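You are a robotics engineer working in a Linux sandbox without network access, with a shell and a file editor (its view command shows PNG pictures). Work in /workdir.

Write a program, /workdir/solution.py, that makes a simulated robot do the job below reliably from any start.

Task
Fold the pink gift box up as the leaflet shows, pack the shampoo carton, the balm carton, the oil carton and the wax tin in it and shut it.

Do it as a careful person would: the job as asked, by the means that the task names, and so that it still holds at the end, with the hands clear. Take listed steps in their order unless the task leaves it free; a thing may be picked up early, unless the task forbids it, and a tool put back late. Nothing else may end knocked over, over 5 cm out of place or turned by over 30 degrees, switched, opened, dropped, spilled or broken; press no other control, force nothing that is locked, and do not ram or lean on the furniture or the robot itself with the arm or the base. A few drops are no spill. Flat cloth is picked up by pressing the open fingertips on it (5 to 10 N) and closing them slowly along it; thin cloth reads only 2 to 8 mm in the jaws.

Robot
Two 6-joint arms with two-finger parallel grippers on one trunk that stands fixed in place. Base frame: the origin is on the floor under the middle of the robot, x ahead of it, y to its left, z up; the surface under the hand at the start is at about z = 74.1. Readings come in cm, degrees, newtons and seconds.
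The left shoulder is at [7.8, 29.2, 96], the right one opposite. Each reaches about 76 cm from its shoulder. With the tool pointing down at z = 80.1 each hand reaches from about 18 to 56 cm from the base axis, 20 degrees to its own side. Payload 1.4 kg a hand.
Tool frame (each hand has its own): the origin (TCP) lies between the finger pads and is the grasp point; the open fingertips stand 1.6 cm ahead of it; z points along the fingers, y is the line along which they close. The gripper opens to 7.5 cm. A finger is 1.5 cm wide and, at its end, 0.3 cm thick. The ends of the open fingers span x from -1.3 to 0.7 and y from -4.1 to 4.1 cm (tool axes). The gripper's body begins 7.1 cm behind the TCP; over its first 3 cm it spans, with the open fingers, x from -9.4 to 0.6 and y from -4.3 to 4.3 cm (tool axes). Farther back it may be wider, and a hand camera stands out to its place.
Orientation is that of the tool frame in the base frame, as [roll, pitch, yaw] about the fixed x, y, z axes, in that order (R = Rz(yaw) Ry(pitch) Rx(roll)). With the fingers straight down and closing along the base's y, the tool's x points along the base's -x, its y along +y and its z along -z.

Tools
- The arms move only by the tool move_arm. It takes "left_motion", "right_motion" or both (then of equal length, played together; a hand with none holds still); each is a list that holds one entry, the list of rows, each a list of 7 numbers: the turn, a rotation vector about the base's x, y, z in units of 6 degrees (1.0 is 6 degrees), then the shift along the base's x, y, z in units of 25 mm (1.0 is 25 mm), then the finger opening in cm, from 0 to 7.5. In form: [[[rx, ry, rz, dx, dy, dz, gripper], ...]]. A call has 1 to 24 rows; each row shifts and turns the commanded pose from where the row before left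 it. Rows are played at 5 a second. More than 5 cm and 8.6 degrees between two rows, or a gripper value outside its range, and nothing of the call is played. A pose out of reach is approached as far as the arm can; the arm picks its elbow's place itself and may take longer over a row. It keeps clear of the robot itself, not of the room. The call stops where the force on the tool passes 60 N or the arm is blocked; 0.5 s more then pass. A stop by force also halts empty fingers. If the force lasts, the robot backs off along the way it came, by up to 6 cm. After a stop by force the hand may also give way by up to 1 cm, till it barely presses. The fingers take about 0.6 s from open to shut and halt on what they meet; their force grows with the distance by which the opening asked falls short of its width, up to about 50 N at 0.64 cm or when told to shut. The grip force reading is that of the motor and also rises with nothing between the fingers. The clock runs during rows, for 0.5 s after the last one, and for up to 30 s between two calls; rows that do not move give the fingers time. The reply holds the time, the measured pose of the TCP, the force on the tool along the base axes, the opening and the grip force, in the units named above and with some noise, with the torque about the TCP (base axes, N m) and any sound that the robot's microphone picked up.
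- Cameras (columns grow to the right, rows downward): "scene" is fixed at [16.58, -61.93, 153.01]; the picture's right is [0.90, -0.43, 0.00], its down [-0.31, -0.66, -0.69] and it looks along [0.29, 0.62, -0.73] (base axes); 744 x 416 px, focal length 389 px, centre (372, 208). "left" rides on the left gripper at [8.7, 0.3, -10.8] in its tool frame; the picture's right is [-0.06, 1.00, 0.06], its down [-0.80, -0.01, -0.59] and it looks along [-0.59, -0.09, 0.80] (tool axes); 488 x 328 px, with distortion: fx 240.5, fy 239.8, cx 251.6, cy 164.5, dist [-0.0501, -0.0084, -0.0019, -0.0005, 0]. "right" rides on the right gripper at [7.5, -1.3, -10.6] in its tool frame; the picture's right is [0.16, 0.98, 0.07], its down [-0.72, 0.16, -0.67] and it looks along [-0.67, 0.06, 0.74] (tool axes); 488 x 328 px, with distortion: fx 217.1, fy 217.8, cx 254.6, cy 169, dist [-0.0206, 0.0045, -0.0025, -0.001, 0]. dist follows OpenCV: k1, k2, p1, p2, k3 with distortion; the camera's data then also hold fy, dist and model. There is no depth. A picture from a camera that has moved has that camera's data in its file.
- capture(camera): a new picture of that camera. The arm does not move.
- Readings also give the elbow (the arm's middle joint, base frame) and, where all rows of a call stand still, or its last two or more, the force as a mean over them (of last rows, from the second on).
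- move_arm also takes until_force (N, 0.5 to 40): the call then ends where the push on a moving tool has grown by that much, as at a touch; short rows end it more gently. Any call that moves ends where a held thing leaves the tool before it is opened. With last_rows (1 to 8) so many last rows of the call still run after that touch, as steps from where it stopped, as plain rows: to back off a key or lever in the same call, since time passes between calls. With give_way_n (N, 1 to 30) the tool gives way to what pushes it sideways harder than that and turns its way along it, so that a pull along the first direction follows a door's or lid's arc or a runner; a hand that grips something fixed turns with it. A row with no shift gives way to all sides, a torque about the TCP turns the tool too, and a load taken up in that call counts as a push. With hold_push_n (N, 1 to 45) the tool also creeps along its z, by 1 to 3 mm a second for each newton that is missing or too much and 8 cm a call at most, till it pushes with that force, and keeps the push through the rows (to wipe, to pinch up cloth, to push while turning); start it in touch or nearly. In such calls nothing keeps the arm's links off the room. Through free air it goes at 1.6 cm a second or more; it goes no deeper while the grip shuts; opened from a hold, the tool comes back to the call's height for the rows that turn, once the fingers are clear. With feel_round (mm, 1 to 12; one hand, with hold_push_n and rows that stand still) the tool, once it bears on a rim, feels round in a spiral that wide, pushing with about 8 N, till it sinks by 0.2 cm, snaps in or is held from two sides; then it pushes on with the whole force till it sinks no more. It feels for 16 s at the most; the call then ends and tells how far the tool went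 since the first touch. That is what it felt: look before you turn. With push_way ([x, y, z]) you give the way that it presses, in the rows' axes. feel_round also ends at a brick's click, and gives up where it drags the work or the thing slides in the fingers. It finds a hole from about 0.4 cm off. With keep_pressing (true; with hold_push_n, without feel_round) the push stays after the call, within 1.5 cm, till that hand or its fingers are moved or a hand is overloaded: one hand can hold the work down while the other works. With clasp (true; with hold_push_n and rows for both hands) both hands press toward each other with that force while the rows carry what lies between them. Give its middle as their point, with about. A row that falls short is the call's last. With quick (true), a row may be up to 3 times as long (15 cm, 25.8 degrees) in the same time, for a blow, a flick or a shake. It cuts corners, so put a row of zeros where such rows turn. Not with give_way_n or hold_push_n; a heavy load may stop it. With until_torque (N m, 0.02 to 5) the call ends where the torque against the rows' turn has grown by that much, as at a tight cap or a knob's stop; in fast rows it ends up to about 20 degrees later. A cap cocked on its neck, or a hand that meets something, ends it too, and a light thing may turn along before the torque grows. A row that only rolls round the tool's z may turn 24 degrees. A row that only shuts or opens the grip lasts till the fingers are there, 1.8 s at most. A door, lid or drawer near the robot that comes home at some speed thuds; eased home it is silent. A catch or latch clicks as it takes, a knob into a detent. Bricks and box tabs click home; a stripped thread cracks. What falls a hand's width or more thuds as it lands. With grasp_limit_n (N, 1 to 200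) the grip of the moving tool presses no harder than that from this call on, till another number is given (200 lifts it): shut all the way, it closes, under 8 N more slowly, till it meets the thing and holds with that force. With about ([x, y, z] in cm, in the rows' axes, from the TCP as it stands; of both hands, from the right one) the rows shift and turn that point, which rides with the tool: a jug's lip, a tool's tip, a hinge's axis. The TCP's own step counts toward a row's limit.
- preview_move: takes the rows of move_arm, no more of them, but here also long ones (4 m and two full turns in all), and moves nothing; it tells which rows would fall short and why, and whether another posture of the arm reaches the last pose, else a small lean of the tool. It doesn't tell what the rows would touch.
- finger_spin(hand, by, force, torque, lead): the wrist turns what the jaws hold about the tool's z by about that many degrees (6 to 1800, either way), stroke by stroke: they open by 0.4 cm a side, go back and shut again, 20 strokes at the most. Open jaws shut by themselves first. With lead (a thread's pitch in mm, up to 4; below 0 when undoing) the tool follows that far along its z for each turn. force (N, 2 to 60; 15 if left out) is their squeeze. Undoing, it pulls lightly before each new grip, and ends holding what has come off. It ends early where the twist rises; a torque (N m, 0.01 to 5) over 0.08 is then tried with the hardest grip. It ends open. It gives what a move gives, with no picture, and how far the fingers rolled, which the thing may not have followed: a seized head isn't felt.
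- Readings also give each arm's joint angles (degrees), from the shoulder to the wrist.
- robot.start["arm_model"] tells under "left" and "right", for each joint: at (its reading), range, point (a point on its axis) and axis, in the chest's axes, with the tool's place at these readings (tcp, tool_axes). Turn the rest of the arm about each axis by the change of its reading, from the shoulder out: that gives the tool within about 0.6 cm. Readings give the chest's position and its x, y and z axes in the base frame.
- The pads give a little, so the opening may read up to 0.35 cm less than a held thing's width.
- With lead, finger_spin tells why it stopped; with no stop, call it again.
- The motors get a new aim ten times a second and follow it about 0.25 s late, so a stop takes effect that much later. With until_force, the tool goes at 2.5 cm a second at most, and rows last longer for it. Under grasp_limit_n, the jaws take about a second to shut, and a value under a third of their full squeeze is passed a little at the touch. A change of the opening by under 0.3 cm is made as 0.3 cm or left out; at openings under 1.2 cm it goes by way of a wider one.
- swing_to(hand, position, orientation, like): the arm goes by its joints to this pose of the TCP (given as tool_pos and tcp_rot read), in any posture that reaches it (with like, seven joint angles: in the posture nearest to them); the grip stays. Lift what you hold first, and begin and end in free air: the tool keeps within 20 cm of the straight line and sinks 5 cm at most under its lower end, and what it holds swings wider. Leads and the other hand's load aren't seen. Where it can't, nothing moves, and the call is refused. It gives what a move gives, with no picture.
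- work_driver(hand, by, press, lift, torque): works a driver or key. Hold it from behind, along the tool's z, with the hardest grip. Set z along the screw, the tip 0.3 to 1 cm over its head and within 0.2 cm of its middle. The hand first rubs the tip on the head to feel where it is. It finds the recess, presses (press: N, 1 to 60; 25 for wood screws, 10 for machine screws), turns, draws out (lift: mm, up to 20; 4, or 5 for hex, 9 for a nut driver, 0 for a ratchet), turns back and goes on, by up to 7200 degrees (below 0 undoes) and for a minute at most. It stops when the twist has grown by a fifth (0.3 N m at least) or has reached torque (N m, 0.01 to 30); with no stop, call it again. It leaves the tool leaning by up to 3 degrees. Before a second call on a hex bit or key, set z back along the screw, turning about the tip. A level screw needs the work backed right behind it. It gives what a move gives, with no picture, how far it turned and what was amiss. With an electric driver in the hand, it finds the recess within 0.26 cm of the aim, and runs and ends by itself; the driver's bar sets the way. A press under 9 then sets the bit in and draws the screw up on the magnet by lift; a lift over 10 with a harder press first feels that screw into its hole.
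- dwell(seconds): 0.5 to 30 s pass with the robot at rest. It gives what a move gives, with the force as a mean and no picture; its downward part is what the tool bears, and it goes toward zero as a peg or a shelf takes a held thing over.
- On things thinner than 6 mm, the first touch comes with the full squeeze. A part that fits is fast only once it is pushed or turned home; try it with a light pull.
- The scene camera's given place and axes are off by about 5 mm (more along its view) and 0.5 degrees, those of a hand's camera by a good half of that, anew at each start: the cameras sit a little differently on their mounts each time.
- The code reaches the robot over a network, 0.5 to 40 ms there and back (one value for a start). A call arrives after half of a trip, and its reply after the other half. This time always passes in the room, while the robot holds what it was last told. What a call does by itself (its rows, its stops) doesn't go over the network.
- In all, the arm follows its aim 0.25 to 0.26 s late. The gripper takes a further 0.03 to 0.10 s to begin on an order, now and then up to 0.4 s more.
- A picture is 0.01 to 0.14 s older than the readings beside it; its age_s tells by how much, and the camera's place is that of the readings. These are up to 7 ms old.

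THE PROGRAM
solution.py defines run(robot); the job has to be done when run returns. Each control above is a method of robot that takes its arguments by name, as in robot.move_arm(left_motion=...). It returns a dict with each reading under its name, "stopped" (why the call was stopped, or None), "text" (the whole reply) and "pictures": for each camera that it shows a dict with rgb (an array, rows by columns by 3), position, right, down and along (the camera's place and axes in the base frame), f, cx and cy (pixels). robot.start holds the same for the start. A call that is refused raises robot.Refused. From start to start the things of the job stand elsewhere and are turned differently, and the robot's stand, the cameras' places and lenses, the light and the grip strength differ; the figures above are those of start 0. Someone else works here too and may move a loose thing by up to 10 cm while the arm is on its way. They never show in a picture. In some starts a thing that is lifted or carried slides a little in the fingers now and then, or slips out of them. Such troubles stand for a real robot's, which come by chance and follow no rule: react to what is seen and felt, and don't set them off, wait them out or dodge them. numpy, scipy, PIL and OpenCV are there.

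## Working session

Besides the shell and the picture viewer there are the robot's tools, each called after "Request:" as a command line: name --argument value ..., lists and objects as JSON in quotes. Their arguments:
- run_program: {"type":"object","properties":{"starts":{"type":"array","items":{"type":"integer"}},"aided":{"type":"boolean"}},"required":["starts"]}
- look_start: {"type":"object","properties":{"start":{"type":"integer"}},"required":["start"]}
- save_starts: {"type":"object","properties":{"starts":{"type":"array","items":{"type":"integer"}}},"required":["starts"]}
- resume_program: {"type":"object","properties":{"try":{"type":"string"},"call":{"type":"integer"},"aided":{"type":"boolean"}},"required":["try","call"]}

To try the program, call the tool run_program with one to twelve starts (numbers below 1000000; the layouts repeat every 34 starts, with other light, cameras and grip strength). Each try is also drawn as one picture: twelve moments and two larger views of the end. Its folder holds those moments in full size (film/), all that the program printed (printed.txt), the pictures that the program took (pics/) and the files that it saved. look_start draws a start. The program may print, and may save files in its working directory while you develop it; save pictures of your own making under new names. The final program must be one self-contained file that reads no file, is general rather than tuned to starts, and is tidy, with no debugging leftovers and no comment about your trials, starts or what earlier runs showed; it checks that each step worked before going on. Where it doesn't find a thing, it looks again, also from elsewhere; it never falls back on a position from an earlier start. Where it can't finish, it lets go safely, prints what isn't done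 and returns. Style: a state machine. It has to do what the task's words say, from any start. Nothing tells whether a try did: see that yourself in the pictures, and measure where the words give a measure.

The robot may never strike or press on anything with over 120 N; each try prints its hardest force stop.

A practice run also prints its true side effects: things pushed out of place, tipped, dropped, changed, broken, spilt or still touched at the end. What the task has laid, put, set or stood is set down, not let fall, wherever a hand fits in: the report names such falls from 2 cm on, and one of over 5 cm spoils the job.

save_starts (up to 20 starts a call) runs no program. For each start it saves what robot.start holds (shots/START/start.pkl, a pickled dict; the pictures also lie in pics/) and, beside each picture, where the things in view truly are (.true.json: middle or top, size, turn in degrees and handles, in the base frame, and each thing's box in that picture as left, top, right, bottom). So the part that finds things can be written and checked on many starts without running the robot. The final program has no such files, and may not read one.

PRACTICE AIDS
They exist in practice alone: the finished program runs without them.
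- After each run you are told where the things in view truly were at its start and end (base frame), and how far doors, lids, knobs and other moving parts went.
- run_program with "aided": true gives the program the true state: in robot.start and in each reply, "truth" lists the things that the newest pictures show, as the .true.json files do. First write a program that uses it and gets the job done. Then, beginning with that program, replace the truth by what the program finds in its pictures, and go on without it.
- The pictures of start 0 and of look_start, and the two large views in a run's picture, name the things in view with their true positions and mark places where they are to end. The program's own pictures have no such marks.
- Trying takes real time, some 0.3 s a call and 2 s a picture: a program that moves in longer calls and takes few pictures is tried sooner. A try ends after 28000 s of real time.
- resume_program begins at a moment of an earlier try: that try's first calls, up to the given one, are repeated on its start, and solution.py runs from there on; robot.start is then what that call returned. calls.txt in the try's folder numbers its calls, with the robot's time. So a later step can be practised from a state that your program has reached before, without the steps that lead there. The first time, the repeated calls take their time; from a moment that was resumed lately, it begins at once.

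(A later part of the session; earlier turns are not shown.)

```bash
cd /workdir; python3 -c "
import pickle,cv2,numpy as np,json
for i in [6]:
    T={}
    for c in ['scene','left','right']:
        for t in json.load(open(f'shots/{i}/pics/000_{c}.true.json'))['things']: T[t['name']]=t
    for n,t in T.items():
        t.pop('box',None); print(t)
for i in list(range(37))+[68]:
    T={}
    for c in ['scene','left','right']:
        for t in json.load(open(f'shots/{i}/pics/000_{c}.true.json'))['things']: T[t['name']]=t
    s=pickle.load(open(f'shots/{i}/start.pkl','rb'))
    b=T['pink gift box']
    print(i,b['centre'],b['size'],b['yaw'],'|',[T[n]['centre'][:2] if n in T else None for n in ['shampoo carton','balm carton','oil carton','wax tin']],s['pictures']['scene']['position'].round(0),s['pictures']['scene']['f'],s['chest position'][2], s['arm_model']['left']['point'][0])
s=pickle.load(open('shots/4/start.pkl','rb'))
im=s['pictures']['scene']['rgb'][:,:,::-1]
cv2.imwrite('v/a.png',cv2.resize(im[0:320,40:540],None,fx=3.5,fy=3.5,interpolation=cv2.INTER_CUBIC))
"
```

```text
{'name': 'pink gift box', 'centre': [50.7, 5.0, 74.1], 'size': [18.3, 16.3, 0.3], 'yaw': 0.0, 'tilt': 0, 'foot_top_z': [74.0, 74.3]}
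{'name': 'shampoo carton', 'centre': [42.9, 43.4, 75.0], 'size': [9.8, 4.3, 2.1], 'yaw': 44.0, 'tilt': 0, 'foot_top_z': [74.0, 76.1]}
{'name': 'pink gift box inside', 'top': [50.7, 5.2, 74.3], 'size': [15.6, 12.6], 'yaw': 0.0}
{'name': 'balm carton', 'centre': [38.0, -36.3, 75.1], 'size': [10.6, 3.6, 2.2], 'yaw': -124.0, 'tilt': 0, 'foot_top_z': [74.0, 76.2]}
{'name': 'oil carton', 'centre': [59.1, -35.0, 75.1], 'size': [7.7, 2.5, 2.3], 'yaw': 164.0, 'tilt': 0, 'foot_top_z': [74.0, 76.3]}
{'name': 'wax tin', 'centre': [32.5, -5.3, 75.1], 'size': [5.3, 5.3, 2.2], 'yaw': -33.0, 'tilt': 0, 'foot_top_z': [74.0, 76.1]}
{'name': 'pink gift box left back ear', 'centre': [39.2, 15.5, 74.1], 'handles': [[40.1, 17.5, 74.1]], 'moves': 'turns', 'axis': [1.0, 0.0, 0.0], 'pivot': [39.1, 12.8, 74.1], 'now': 0.0, 'shut_open': [90.0, 0.0]}
{'name': 'pink gift box left side', 'centre': [39.2, 5.0, 74.1], 'moves': 'turns', 'axis': [0.0, 1.0, 0.0], 'pivot': [41.5, 5.0, 74.1], 'now': 0.0, 'shut_open': [90.0, 0.0]}
{'name': 'pink gift box left lid wing', 'centre': [40.2, 25.8, 74.1], 'handles': [[38.9, 26.9, 74.1]], 'moves': 'turns', 'axis': [0.0, 1.0, 0.0], 'pivot': [42.0, 25.6, 74.1], 'now': 0.0, 'shut_open': [90.0, 0.0]}
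{'name': 'pink gift box back wall', 'centre': [50.7, 15.6, 74.1], 'moves': 'turns', 'axis': [1.0, 0.0, 0.0], 'pivot': [50.7, 13.2, 74.1], 'now': -0.0, 'shut_open': [90.0, 0.0]}
{'name': 'pink gift box left front ear', 'centre': [39.2, -5.7, 74.1], 'handles': [[40.2, -8.0, 74.1]], 'moves': 'turns', 'axis': [-1.0, 0.0, 0.0], 'pivot': [39.1, -2.8, 74.1], 'now': -0.0, 'shut_open': [90.0, 0.0]}
{'name': 'pink gift box lid', 'centre': [50.7, 25.6, 74.1], 'moves': 'turns', 'axis': [1.0, 0.0, 0.0], 'pivot': [50.7, 17.9, 74.1], 'now': 0.0, 'shut_open': [90.0, 0.0]}
{'name': 'pink gift box inner wall', 'centre': [50.7, -10.8, 74.1], 'handles': [[50.7, -12.3, 74.1]], 'moves': 'turns', 'axis': [-1.0, 0.0, 0.0], 'pivot': [50.7, -8.5, 74.1], 'now': 0.0, 'shut_open': [90.0, 0.0]}
{'name': 'pink gift box front wall', 'centre': [50.7, -5.5, 74.1], 'moves': 'turns', 'axis': [-1.0, 0.0, 0.0], 'pivot': [50.7, -3.1, 74.1], 'now': -0.0, 'shut_open': [90.0, 0.0]}
{'name': 'pink gift box wall top', 'centre': [50.7, -8.2, 74.1], 'moves': 'turns', 'axis': [-1.0, 0.0, 0.0], 'pivot': [50.7, -7.8, 74.1], 'now': -0.0, 'shut_open': [90.0, 0.0]}
{'name': 'pink gift box lid flap', 'centre': [50.6, 35.1, 74.1], 'handles': [[50.6, 36.3, 74.1]], 'moves': 'turns', 'axis': [1.0, 0.0, 0.0], 'pivot': [50.6, 33.2, 74.1], 'now': 0.0, 'shut_open': [90.0, 0.0]}
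0 [38.3, 9.2, 74.3] [18.3, 16.3, 0.3] -1.0 | [[31.4, -34.0], [53.5, 40.6], [43.0, -28.4], [27.4, 40.7]] [ 17. -62. 153.] 389.3 96.0 [6.0, 30.0, -4.09]
1 [50.0, -9.0, 74.9] [18.3, 16.3, 0.3] -7.0 | [[46.9, -35.9], [45.9, -46.4], [56.2, 32.2], [35.9, 27.6]] [ 21.  59. 162.] 464.5 95.99 [6.0, 30.0, -4.09]
2 [42.8, 0.7, 74.9] [18.3, 16.3, 0.3] 31.0 | [[45.7, -30.6], [48.9, 32.6], [31.9, -34.5], [33.0, 38.3]] [ 39. -70. 143.] 400.4 96.0 [6.0, 30.0, -4.09]
3 [49.9, -13.9, 73.2] [18.3, 16.3, 0.3] -13.0 | [[48.1, -49.8], [37.9, -40.8], [46.8, 24.7], [65.0, 21.3]] [ 29.  55. 167.] 405.4 96.0 [6.0, 30.0, -4.09]
4 [42.9, -15.9, 74.1] [18.3, 16.3, 0.3] 40.0 | [[27.5, -46.8], [49.3, 21.2], [43.6, -40.2], [43.3, 31.5]] [ 43.  59. 163.] 538.5 96.01 [6.0, 30.0, -4.09]
5 [40.0, -7.2, 74.2] [18.3, 16.3, 0.3] -10.0 | [[45.3, -40.8], [60.4, 30.3], [32.7, -31.3], [35.8, 35.1]] [ 22. -69. 156.] 423.8 95.99 [6.0, 30.0, -4.09]
6 [50.7, 5.0, 74.1] [18.3, 16.3, 0.3] 0.0 | [[42.9, 43.4], [38.0, -36.3], [59.1, -35.0], [32.5, -5.3]] [  7.  76. 145.] 476.7 96.01 [6.0, 30.0, -4.09]
7 [42.9, -13.0, 73.2] [18.3, 16.3, 0.3] -7.0 | [[51.4, 25.7], [32.1, -44.4], [49.6, -45.5], [32.4, 30.9]] [ -9.  17. 209.] 558.3 96.01 [6.0, 30.0, -4.09]
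8 [53.9, -14.6, 73.5] [18.3, 16.3, 0.3] 36.0 | [[68.3, -41.2], [50.3, -45.9], [56.4, 24.3], [70.7, 24.6]] [ 39.  63. 140.] 435.6 96.01 [6.0, 30.0, -4.09]
9 [49.7, -18.2, 73.7] [18.3, 16.3, 0.3] 14.0 | [[53.4, -48.6], [37.5, -41.7], [52.2, 34.4], [42.3, 24.9]] [ -0. -78. 139.] 571.5 96.0 [6.0, 30.0, -4.09]
10 [49.1, -3.3, 74.3] [18.3, 16.3, 0.3] -25.0 | [[59.8, 34.5], [49.3, -42.1], [42.2, -31.2], [33.8, 32.2]] [  16. -143.  180.] 571.5 96.01 [6.0, 30.0, -4.09]
11 [43.3, 3.4, 73.7] [18.3, 16.3, 0.3] 14.0 | [[36.1, -24.9], [55.3, -28.3], [28.4, 44.2], [23.3, 48.0]] [-28. -59. 190.] 571.5 95.99 [6.0, 30.0, -4.09]
12 [43.2, -12.0, 73.8] [18.3, 16.3, 0.3] -9.0 | [[52.4, 25.5], [34.7, -50.9], [47.2, -51.2], [67.7, 17.7]] [ 41.  58. 161.] 456.4 95.99 [6.0, 30.0, -4.09]
13 [43.0, -1.1, 74.2] [18.3, 16.3, 0.3] 48.0 | [[44.0, 30.6], [39.3, -40.8], [51.8, -31.6], [63.0, 37.8]] [  22. -111.  158.] 571.5 95.99 [6.0, 30.0, -4.09]
14 [39.6, -3.4, 74.2] [18.3, 16.3, 0.3] -9.0 | [[37.3, -35.5], [54.0, 34.3], [52.1, -31.5], [44.3, 46.0]] [ 15.  17. 183.] 571.5 96.0 [6.0, 30.0, -4.09]
15 [43.2, 0.6, 73.3] [18.3, 16.3, 0.3] 1.0 | [[47.1, 37.3], [61.7, -30.0], [29.0, -41.9], [27.2, 32.5]] [ 17. -74. 147.] 448.1 95.99 [6.0, 30.0, -4.09]
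16 [52.4, -5.9, 74.6] [18.3, 16.3, 0.3] 18.0 | [[46.8, -35.2], [53.8, -45.6], [38.8, 28.0], [40.5, 41.3]] [ 29.  62. 166.] 361.4 96.0 [6.0, 30.0, -4.09]
17 [39.1, 1.4, 73.6] [18.3, 16.3, 0.3] 8.0 | [[46.1, 48.1], [37.9, 40.3], [35.0, -29.3], [29.1, -37.9]] [ 12.  11. 187.] 571.5 96.0 [6.0, 30.0, -4.09]
18 [45.5, -14.4, 73.9] [18.3, 16.3, 0.3] 0.0 | [[32.2, -38.4], [54.6, 23.9], [33.2, -50.2], [26.7, 26.8]] [ -46. -117.  201.] 571.5 96.01 [6.0, 30.0, -4.09]
19 [43.0, 1.0, 74.4] [18.3, 16.3, 0.3] -37.0 | [[45.0, -36.3], [32.2, -47.1], [36.0, 44.5], [39.8, 29.9]] [ -2. -24. 218.] 571.5 95.99 [6.0, 30.0, -4.09]
20 [44.0, 4.1, 75.0] [18.3, 16.3, 0.3] 38.0 | [[31.6, -28.8], [30.2, 51.5], [45.6, -37.6], [21.6, 40.0]] [ 18. -76. 141.] 488.2 96.0 [6.0, 30.0, -4.09]
21 [47.1, -7.7, 73.4] [18.3, 16.3, 0.3] 7.0 | [[35.5, -35.2], [47.7, 45.4], [50.9, -32.6], [34.1, 34.2]] [-53. -62. 215.] 571.5 96.0 [6.0, 30.0, -4.09]
22 [44.0, 9.3, 73.6] [18.3, 16.3, 0.3] 171.0 | [[48.3, 35.1], [55.4, -33.6], [41.0, -29.2], [35.9, 39.0]] [ 28.  74. 150.] 401.6 96.03 [6.0, 30.0, -4.09]
23 [48.4, -10.6, 74.4] [18.3, 16.3, 0.3] -14.0 | [[42.6, -39.4], [41.4, 43.5], [53.3, -38.1], [42.1, 29.6]] [ 26. -79. 144.] 522.1 95.98 [6.0, 30.0, -4.09]
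24 [43.6, -4.5, 74.6] [18.3, 16.3, 0.3] 24.0 | [[43.4, 33.5], [63.0, -29.8], [41.0, -28.5], [59.5, 31.9]] [ 14. -66. 140.] 481.2 96.02 [6.0, 30.0, -4.09]
25 [39.8, -5.1, 74.2] [18.3, 16.3, 0.3] 8.0 | [[55.7, -33.9], [29.6, -35.8], [48.1, 43.0], [37.6, 29.5]] [ 19. -66. 157.] 482.7 95.99 [6.0, 30.0, -4.09]
26 [42.6, 0.8, 74.0] [18.3, 16.3, 0.3] 26.0 | [[60.3, 33.0], [42.7, -48.5], [49.0, -38.0], [36.4, 38.8]] [ 24. -87. 144.] 501.6 96.0 [6.0, 30.0, -4.09]
27 [50.4, -15.5, 74.8] [18.3, 16.3, 0.3] 12.0 | [[53.7, 34.9], [48.9, -47.2], [60.2, -39.7], [50.1, 25.2]] [  1.  33. 171.] 405.0 96.0 [6.0, 30.0, -4.09]
28 [42.4, -10.6, 74.6] [18.3, 16.3, 0.3] -15.0 | [[35.9, 24.9], [40.0, -43.2], [38.8, -55.3], [31.5, 35.4]] [ 22.  55. 166.] 418.7 96.0 [6.0, 30.0, -4.09]
29 [40.8, -14.3, 73.2] [18.3, 16.3, 0.3] 41.0 | [[43.7, -45.2], [49.4, 35.5], [32.3, -38.5], [43.9, 14.4]] [  2.  55. 159.] 483.2 96.02 [6.0, 30.0, -4.09]
30 [48.2, -3.1, 73.9] [18.3, 16.3, 0.3] 20.0 | [[54.9, -33.8], [35.6, -42.8], [37.9, 41.2], [50.1, 32.6]] [ 43.  75. 144.] 442.7 96.01 [6.0, 30.0, -4.09]
31 [47.2, -1.2, 73.8] [18.3, 16.3, 0.3] -2.0 | [[49.6, -28.5], [62.9, -21.6], [42.7, 46.1], [50.9, 43.3]] [ 33. -61. 162.] 498.0 96.01 [6.0, 30.0, -4.09]
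32 [39.2, -4.1, 73.7] [18.3, 16.3, 0.3] 13.0 | [[51.6, 31.5], [26.9, 36.9], [58.7, -35.8], [41.3, -39.7]] [ 21.  63. 163.] 421.1 96.0 [6.0, 30.0, -4.09]
33 [44.7, -6.8, 73.7] [18.3, 16.3, 0.3] -2.0 | [[59.7, -41.8], [40.7, -33.0], [55.5, 32.4], [40.1, 34.1]] [ 34. -82. 143.] 516.8 96.02 [6.0, 30.0, -4.09]
34 [38.3, 9.2, 74.3] [18.3, 16.3, 0.3] -1.0 | [[31.4, -34.0], [53.5, 40.6], [43.0, -28.4], [27.4, 40.7]] [  15. -106.  152.] 571.5 96.0 [6.0, 30.0, -4.09]
35 [50.0, -9.0, 74.9] [18.3, 16.3, 0.3] -7.0 | [[46.9, -35.9], [45.9, -46.4], [56.2, 32.2], [35.9, 27.6]] [ 42.  70. 154.] 424.3 96.0 [6.0, 30.0, -4.09]
36 [42.8, 0.7, 74.9] [18.3, 16.3, 0.3] 31.0 | [[45.7, -30.6], [48.9, 32.6], [31.9, -34.5], [33.0, 38.3]] [ 18. -64. 149.] 396.9 96.01 [6.0, 30.0, -4.09]
68 [38.3, 9.2, 74.3] [18.3, 16.3, 0.3] -1.0 | [[31.4, -34.0], [53.5, 40.6], [43.0, -28.4], [27.4, 40.7]] [-20.  31. 161.] 469.7 95.97 [6.0, 30.0, -4.09]
```

View /workdir/v/a.png

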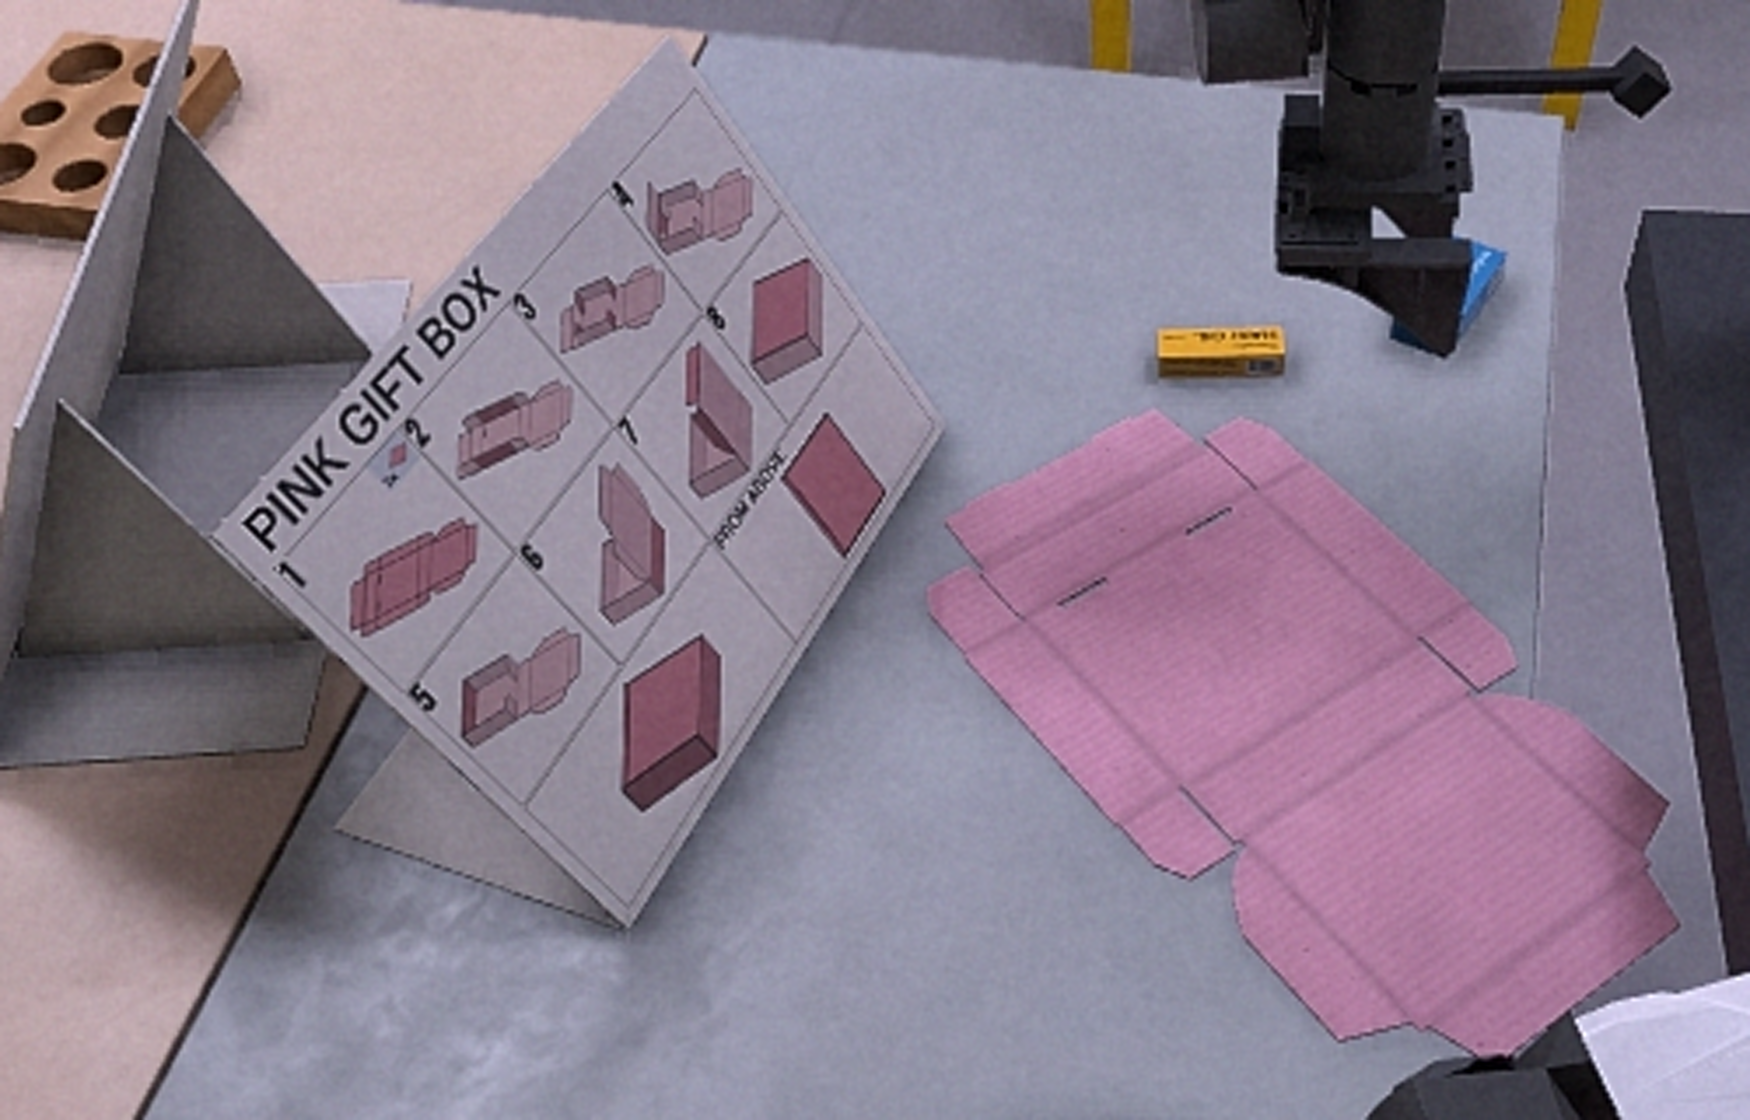

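```bash
cd /workdir; python3 -c "
import pickle,cv2,numpy as np,json
for nm,rg in (('a',range(12,24)),('b',range(24,36))):
  ims=[]
  for i in rg:
    s=pickle.load(open(f'shots/{i}/start.pkl','rb'))
    im=s['pictures']['scene']['rgb'][:,:,::-1].copy()
    cv2.putText(im,str(i),(150,30),0,1,(0,0,255),2)
    ims.append(im[:,90:660])
  cv2.imwrite(f'v/{nm}.png',np.vstack([np.hstack(ims[i:i+3]) for i in range(0,12,3)]))
"
```

```text
(no output)
```

View /workdir/v/a.png

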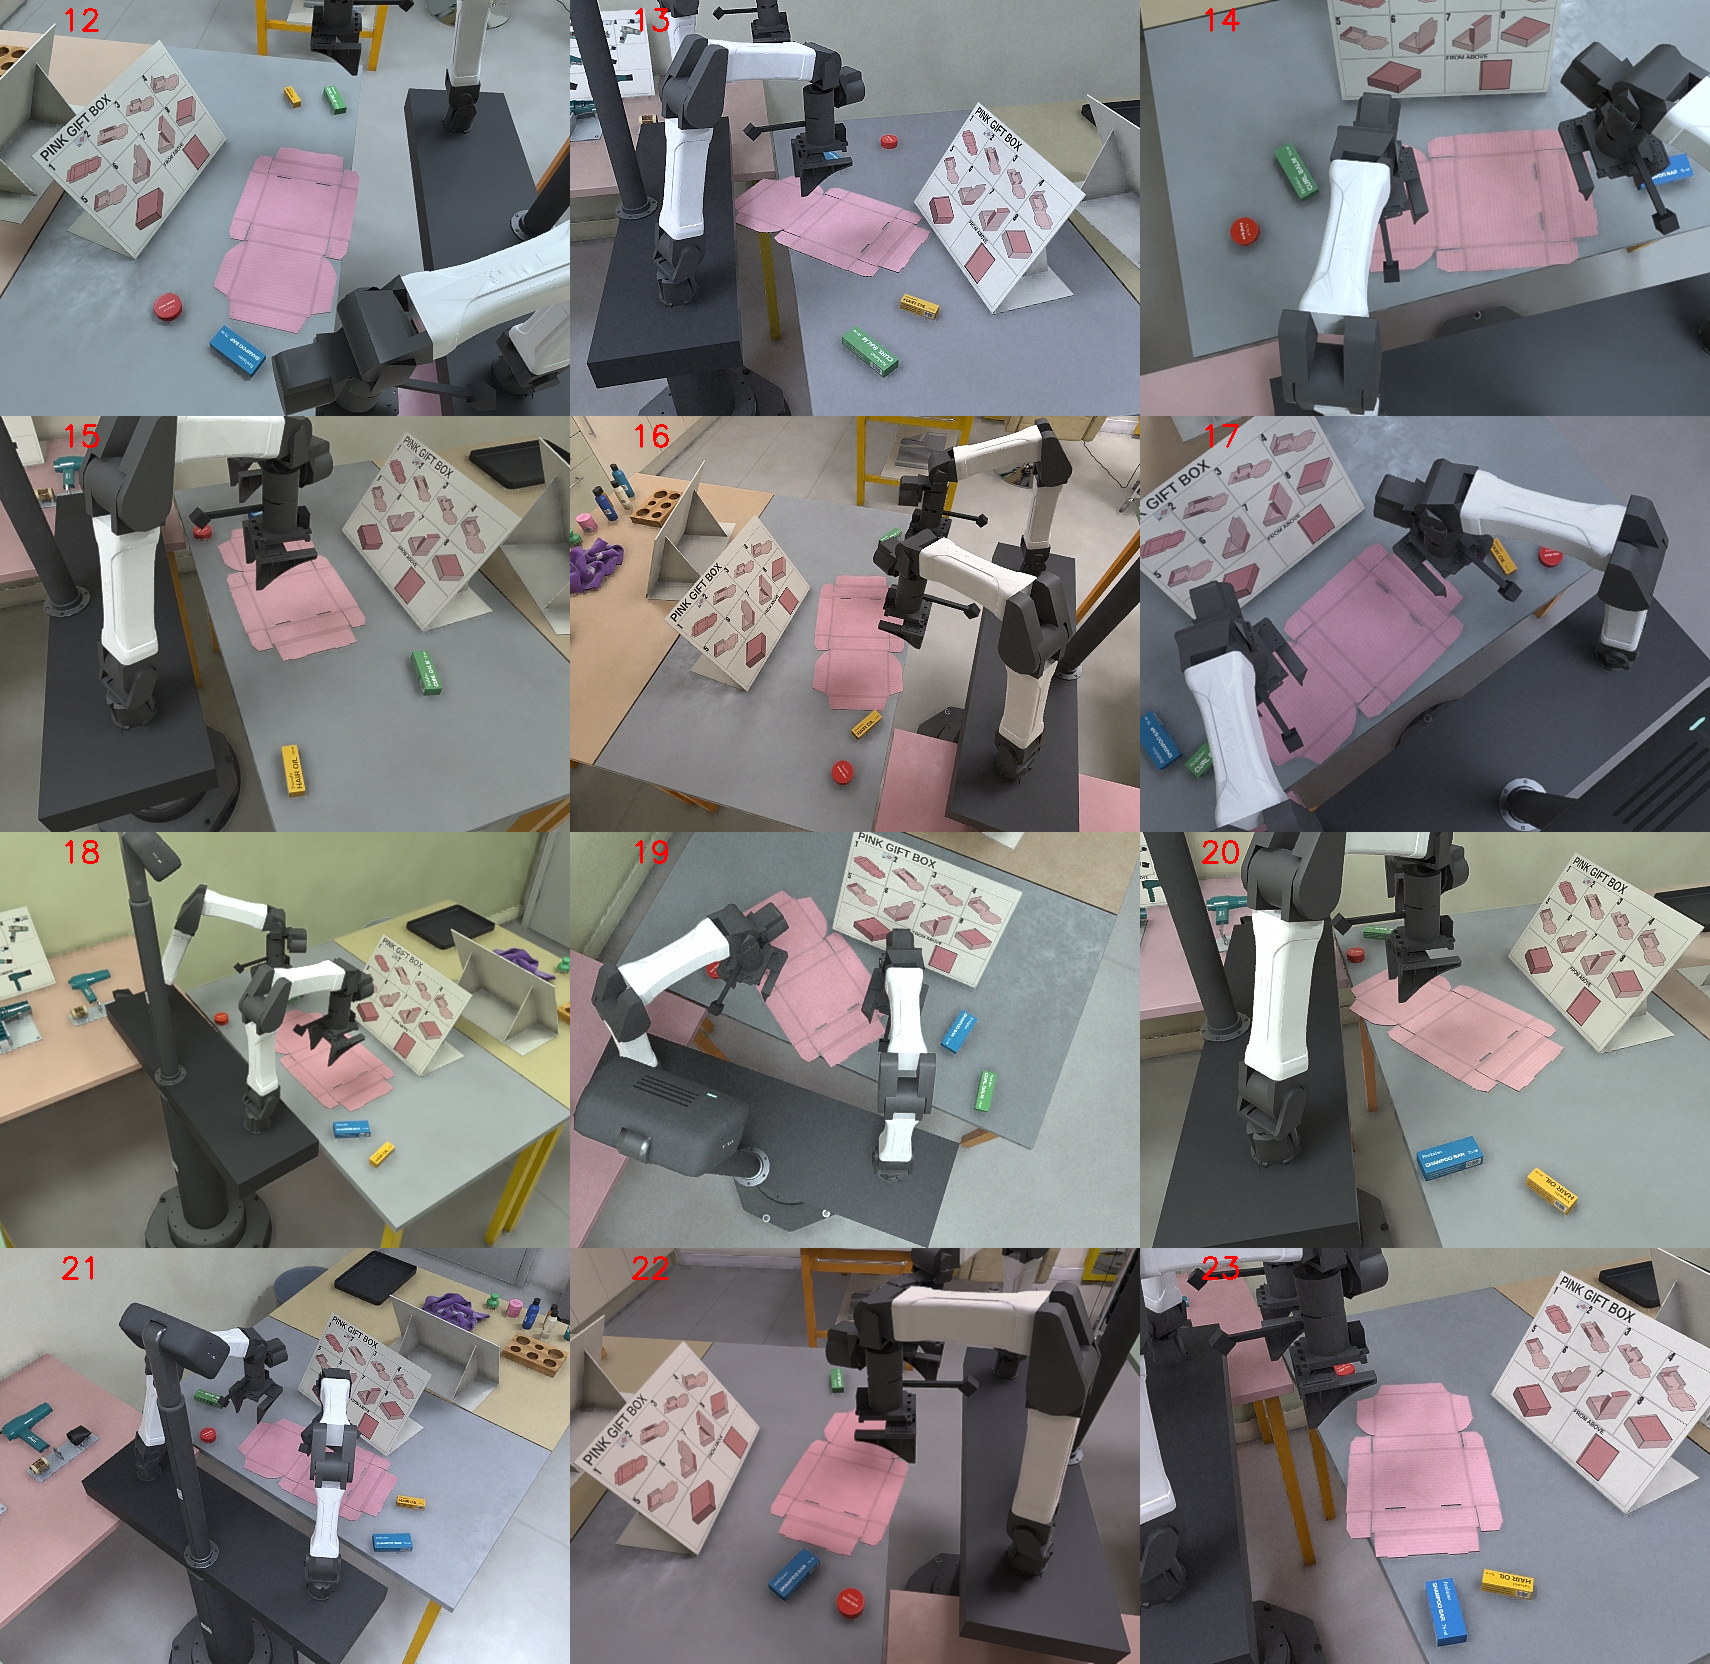

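View /workdir/v/b.png

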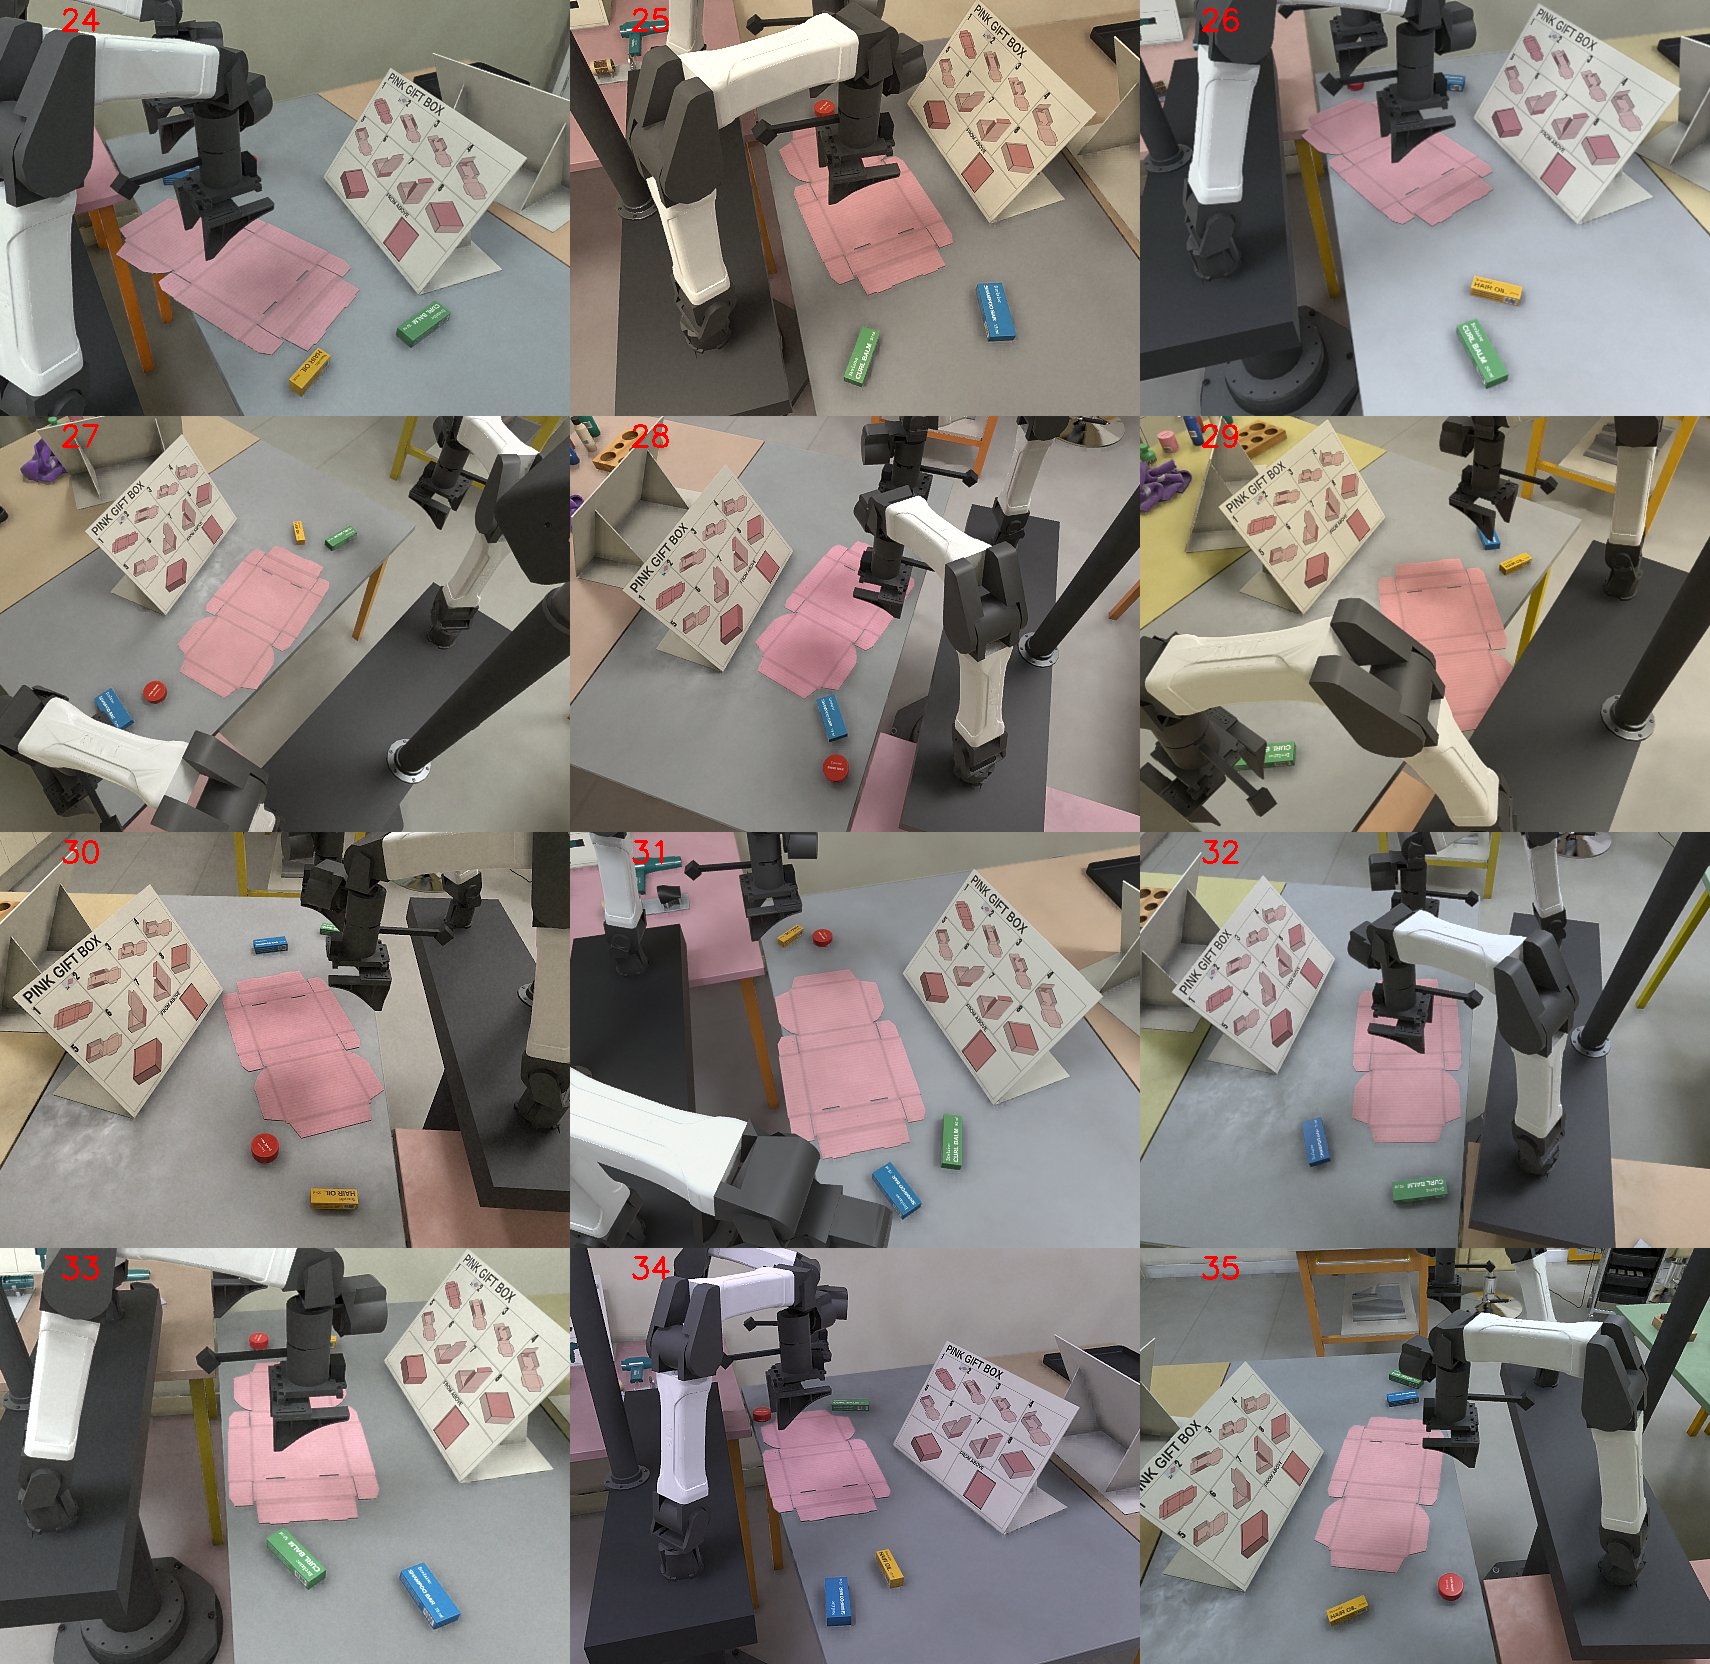

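```bash
cd /workdir; which gcc g++ cc clang; python3 -c "
import pkgutil; print([m.name for m in pkgutil.iter_modules() if 'site-packages' in str(m.module_finder) or 'dist-packages' in str(m.module_finder)])"
python3 - <<'E'
import pickle,numpy as np
from scipy.spatial.transform import Rotation as Ro
np.set_printoptions(precision=3,suppress=True,linewidth=150)
for i in [0,3,7]:
  s=pickle.load(open(f'shots/{i}/start.pkl','rb'))
  for h in ['left','right']:
    m=s['arm_model'][h]
    P=np.array(m['point']);A=np.array(m['axis']);t=np.array(m['tcp']);R=np.array(m['tool_axes']).T
    tgt=[0,0,0,90,90,90,0]
    for j in range(7):
        if j==2: continue
        r=Ro.from_rotvec(A[j]*np.radians(tgt[j]-m['at'][j])).as_matrix()
        o=P[j].copy()
        P[j:]=(P[j:]-o)@r.T+o;A[j:]=A[j:]@r.T;t=r@(t-o)+o;R=r@R
    print(i,h,P.ravel(),'\n  ',A.ravel(),t,R.ravel())
print()
for i in range(0,37):
  s=pickle.load(open(f'shots/{i}/start.pkl','rb'))
  o=[]
  for h in ['left','right']:
    R=Ro.from_euler('xyz',s[h+'_tcp_rot'],degrees=True).as_matrix();p=s['pictures'][h]
    o+=[np.round(s[h+'_tool_pos']),(R.T@(p['position']-s[h+'_tool_pos'])).round(1),(R.T@p['along']).round(2),p['f'],p['rgb'].shape[:2]]
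  if i%2==0: print(i,*o,s['pictures']['scene']['rgb'].shape)
E
```

```text
['OpenGL', 'PIL', 'absl', 'etils', 'fsspec', 'glfw', 'importlib_resources', 'mujoco', 'numpy', 'scipy', 'typing_extensions', 'zipp']
0 left [ 6.    30.    -4.09   8.    29.996  0.     8.    29.996  0.     8.005 29.995 26.4   32.503 30.    32.401 36.448 30.    24.998 32.5   30.005 21.47 ] 
   [ 0.  0. -1.  0.  1. -0.  0.  0.  0.  0.  1. -0.  0.  1. -0.  1. -0. -0.  0. -0.  1.] [28.097 29.998  8.366] [-1. -0. -0. -0.  1.  0.  0.  0. -1.]
0 right [  6.    -30.     -4.09    7.996 -29.998   0.      7.996 -29.998   0.      8.003 -29.996  26.402  32.5   -29.993  32.402  36.447 -29.998  24.996
  32.507 -29.998  21.472] 
   [ 0.  0.  1. -0.  1.  0.  0.  0.  0. -0.  1.  0. -0.  1.  0. -1. -0.  0. -0. -0. -1.] [ 28.104 -29.998   8.369] [-1.  0. -0.  0.  1. -0.  0. -0. -1.]
3 left [ 6.    30.    -4.09   7.998 29.997  0.     7.998 29.997  0.     8.    29.996 26.401 32.498 30.    32.395 36.452 30.    25.005 32.497 30.    21.465] 
   [ 0.  0. -1. -0.  1. -0.  0.  0.  0. -0.  1. -0. -0.  1.  0.  1.  0.  0. -0. -0.  1.] [28.105 30.     8.375] [-1.  0.  0. -0.  1.  0.  0.  0. -1.]
3 right [  6.    -30.     -4.09    8.003 -29.996   0.      8.003 -29.996   0.      8.    -29.994  26.395  32.502 -29.994  32.4    36.451 -30.003  24.999
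  32.501 -30.004  21.47 ] 
   [ 0.  0.  1. -0.  1.  0.  0.  0.  0. -0.  1.  0. -0.  1.  0. -1. -0.  0. -0.  0. -1.] [ 28.095 -29.998   8.365] [-1. -0. -0. -0.  1.  0.  0.  0. -1.]
7 left [ 6.    30.    -4.09   8.001 29.995  0.     8.001 29.995  0.     8.002 29.991 26.398 32.506 29.999 32.404 36.454 30.003 25.006 32.502 30.005 21.474] 
   [ 0.  0. -1. -0.  1. -0.  0.  0.  0. -0.  1.  0. -0.  1. -0.  1.  0.  0. -0.  0.  1.] [28.097 29.998  8.366] [-1. -0.  0. -0.  1. -0. -0. -0. -1.]
7 right [  6.    -30.     -4.09    8.001 -30.001  -0.      8.001 -30.001  -0.      8.002 -29.998  26.402  32.507 -29.995  32.397  36.456 -29.998  25.005
  32.501 -30.     21.467] 
   [ 0.  0.  1. -0.  1. -0.  0.  0.  0. -0.  1.  0. -0.  1. -0. -1. -0. -0.  0. -0. -1.] [ 28.102 -29.995   8.37 ] [-1. -0.  0. -0.  1. -0. -0. -0. -1.]

0 [ 29.  17. 100.] [  8.7   0.3 -10.8] [-0.59 -0.09  0.8 ] 240.5 (328, 488) [26. -8. 98.] [  7.5  -1.3 -10.6] [-0.67  0.06  0.74] 217.1 (328, 488) (416, 744, 3)
2 [ 26.   9. 102.] [  8.2   0.5 -10.5] [-0.56 -0.11  0.82] 204.5 (328, 488) [ 31. -12.  96.] [  7.9  -0.2 -10.6] [-0.62  0.03  0.78] 228.6 (328, 488) (416, 744, 3)
4 [30. 40. 95.] [  8.1   0.6 -10.7] [-0.56 -0.03  0.83] 225.7 (328, 488) [ 31. -24.  95.] [  8.4  -1.4 -10.7] [-0.62 -0.    0.79] 201.0 (328, 488) (416, 744, 3)
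6 [31. 13. 98.] [  8.    1.3 -11. ] [-0.67 -0.    0.75] 225.2 (328, 488) [ 29. -16. 102.] [  8.6  -0.9 -11. ] [-0.66  0.12  0.74] 216.9 (328, 488) (416, 744, 3)
8 [32.  9. 94.] [  9.    0.6 -11.1] [-0.63 -0.1   0.77] 235.8 (328, 488) [ 31. -25. 100.] [  8.6  -0.7 -11. ] [-0.6   0.12  0.79] 221.5 (328, 488) (416, 744, 3)
10 [32. 11. 98.] [  8.3   0.9 -11.1] [-0.59 -0.02  0.81] 263.0 (328, 488) [ 34. -21.  95.] [  8.5  -0.3 -10.6] [-0.62  0.04  0.78] 243.0 (328, 488) (416, 744, 3)
12 [30. 40. 97.] [  8.7   1.1 -11.1] [-0.59  0.01  0.81] 240.5 (328, 488) [ 33. -30. 103.] [  8.1  -0.2 -11. ] [-0.64  0.01  0.77] 242.0 (328, 488) (416, 744, 3)
14 [35. 19. 95.] [  8.2   0.3 -10.5] [-0.62 -0.12  0.77] 221.7 (328, 488) [ 31. -14. 102.] [  8.   -0.5 -10.6] [-0.63  0.09  0.77] 213.2 (328, 488) (416, 744, 3)
16 [32. 11. 98.] [  8.2   1.  -10.7] [-0.56 -0.    0.83] 214.3 (328, 488) [ 33. -21.  96.] [  8.3  -0.4 -11.1] [-0.67  0.05  0.74] 231.8 (328, 488) (416, 744, 3)
18 [32.  7. 95.] [  8.    0.3 -10.7] [-0.58 -0.05  0.81] 239.3 (328, 488) [ 28. -28.  98.] [  8.2  -0.4 -11.1] [-0.58 -0.01  0.82] 241.7 (328, 488) (416, 744, 3)
20 [ 30.  16. 102.] [  8.1   1.1 -10.6] [-0.65 -0.02  0.76] 211.8 (328, 488) [27. -5. 96.] [  8.3  -1.1 -10.8] [-0.58  0.01  0.82] 247.4 (328, 488) (416, 744, 3)
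22 [ 28.  18. 100.] [  8.7   1.  -10.9] [-0.66 -0.02  0.75] 203.3 (328, 488) [26. -8. 99.] [  8.2  -0.8 -11.1] [-0.66  0.04  0.75] 208.9 (328, 488) (416, 744, 3)
24 [35. 19. 95.] [  8.    0.2 -10.9] [-0.67 -0.02  0.74] 241.3 (328, 488) [ 31. -12.  95.] [  8.   -1.  -11.1] [-0.61  0.04  0.79] 241.7 (328, 488) (416, 744, 3)
26 [31. 12. 95.] [  8.    0.7 -11. ] [-0.54 -0.01  0.84] 235.9 (328, 488) [ 35. -18.  95.] [  7.9  -1.1 -10.7] [-0.66  0.08  0.75] 236.1 (328, 488) (416, 744, 3)
28 [27.  3. 96.] [  8.    0.2 -10.7] [-0.56 -0.04  0.82] 238.6 (328, 488) [ 28. -18. 100.] [  8.   -1.  -10.6] [-0.67  0.02  0.74] 214.5 (328, 488) (416, 744, 3)
30 [31. 11. 95.] [  8.1   1.  -10.8] [-0.57 -0.08  0.82] 258.6 (328, 488) [ 36. -15.  95.] [  8.2  -0.7 -10.7] [-0.66  0.07  0.75] 248.2 (328, 488) (416, 744, 3)
32 [31. 14. 97.] [  7.8   0.3 -10.8] [-0.57 -0.06  0.82] 215.8 (328, 488) [ 36. -17.  95.] [  8.   -0.9 -10.8] [-0.63  0.02  0.77] 220.7 (328, 488) (416, 744, 3)
34 [33. 22. 95.] [  7.9   0.4 -10.5] [-0.62 -0.    0.78] 243.7 (328, 488) [ 26.  -9. 101.] [  8.6  -0.9 -10.7] [-0.56  0.05  0.83] 233.8 (328, 488) (416, 744, 3)
36 [ 29.  17. 103.] [  7.7   0.3 -10.6] [-0.64 -0.05  0.76] 243.3 (328, 488) [ 26.  -9. 100.] [  8.9  -0.6 -11. ] [-0.55  0.05  0.84] 247.0 (328, 488) (416, 744, 3)which: no gcc in (/usr/local/sbin:/usr/local/bin:/usr/sbin:/usr/bin:/sbin:/bin)
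which: no g++ in (/usr/local/sbin:/usr/local/bin:/usr/sbin:/usr/bin:/sbin:/bin)
which: no cc in (/usr/local/sbin:/usr/local/bin:/usr/sbin:/usr/bin:/sbin:/bin)
which: no clang in (/usr/local/sbin:/usr/local/bin:/usr/sbin:/usr/bin:/sbin:/bin)
```

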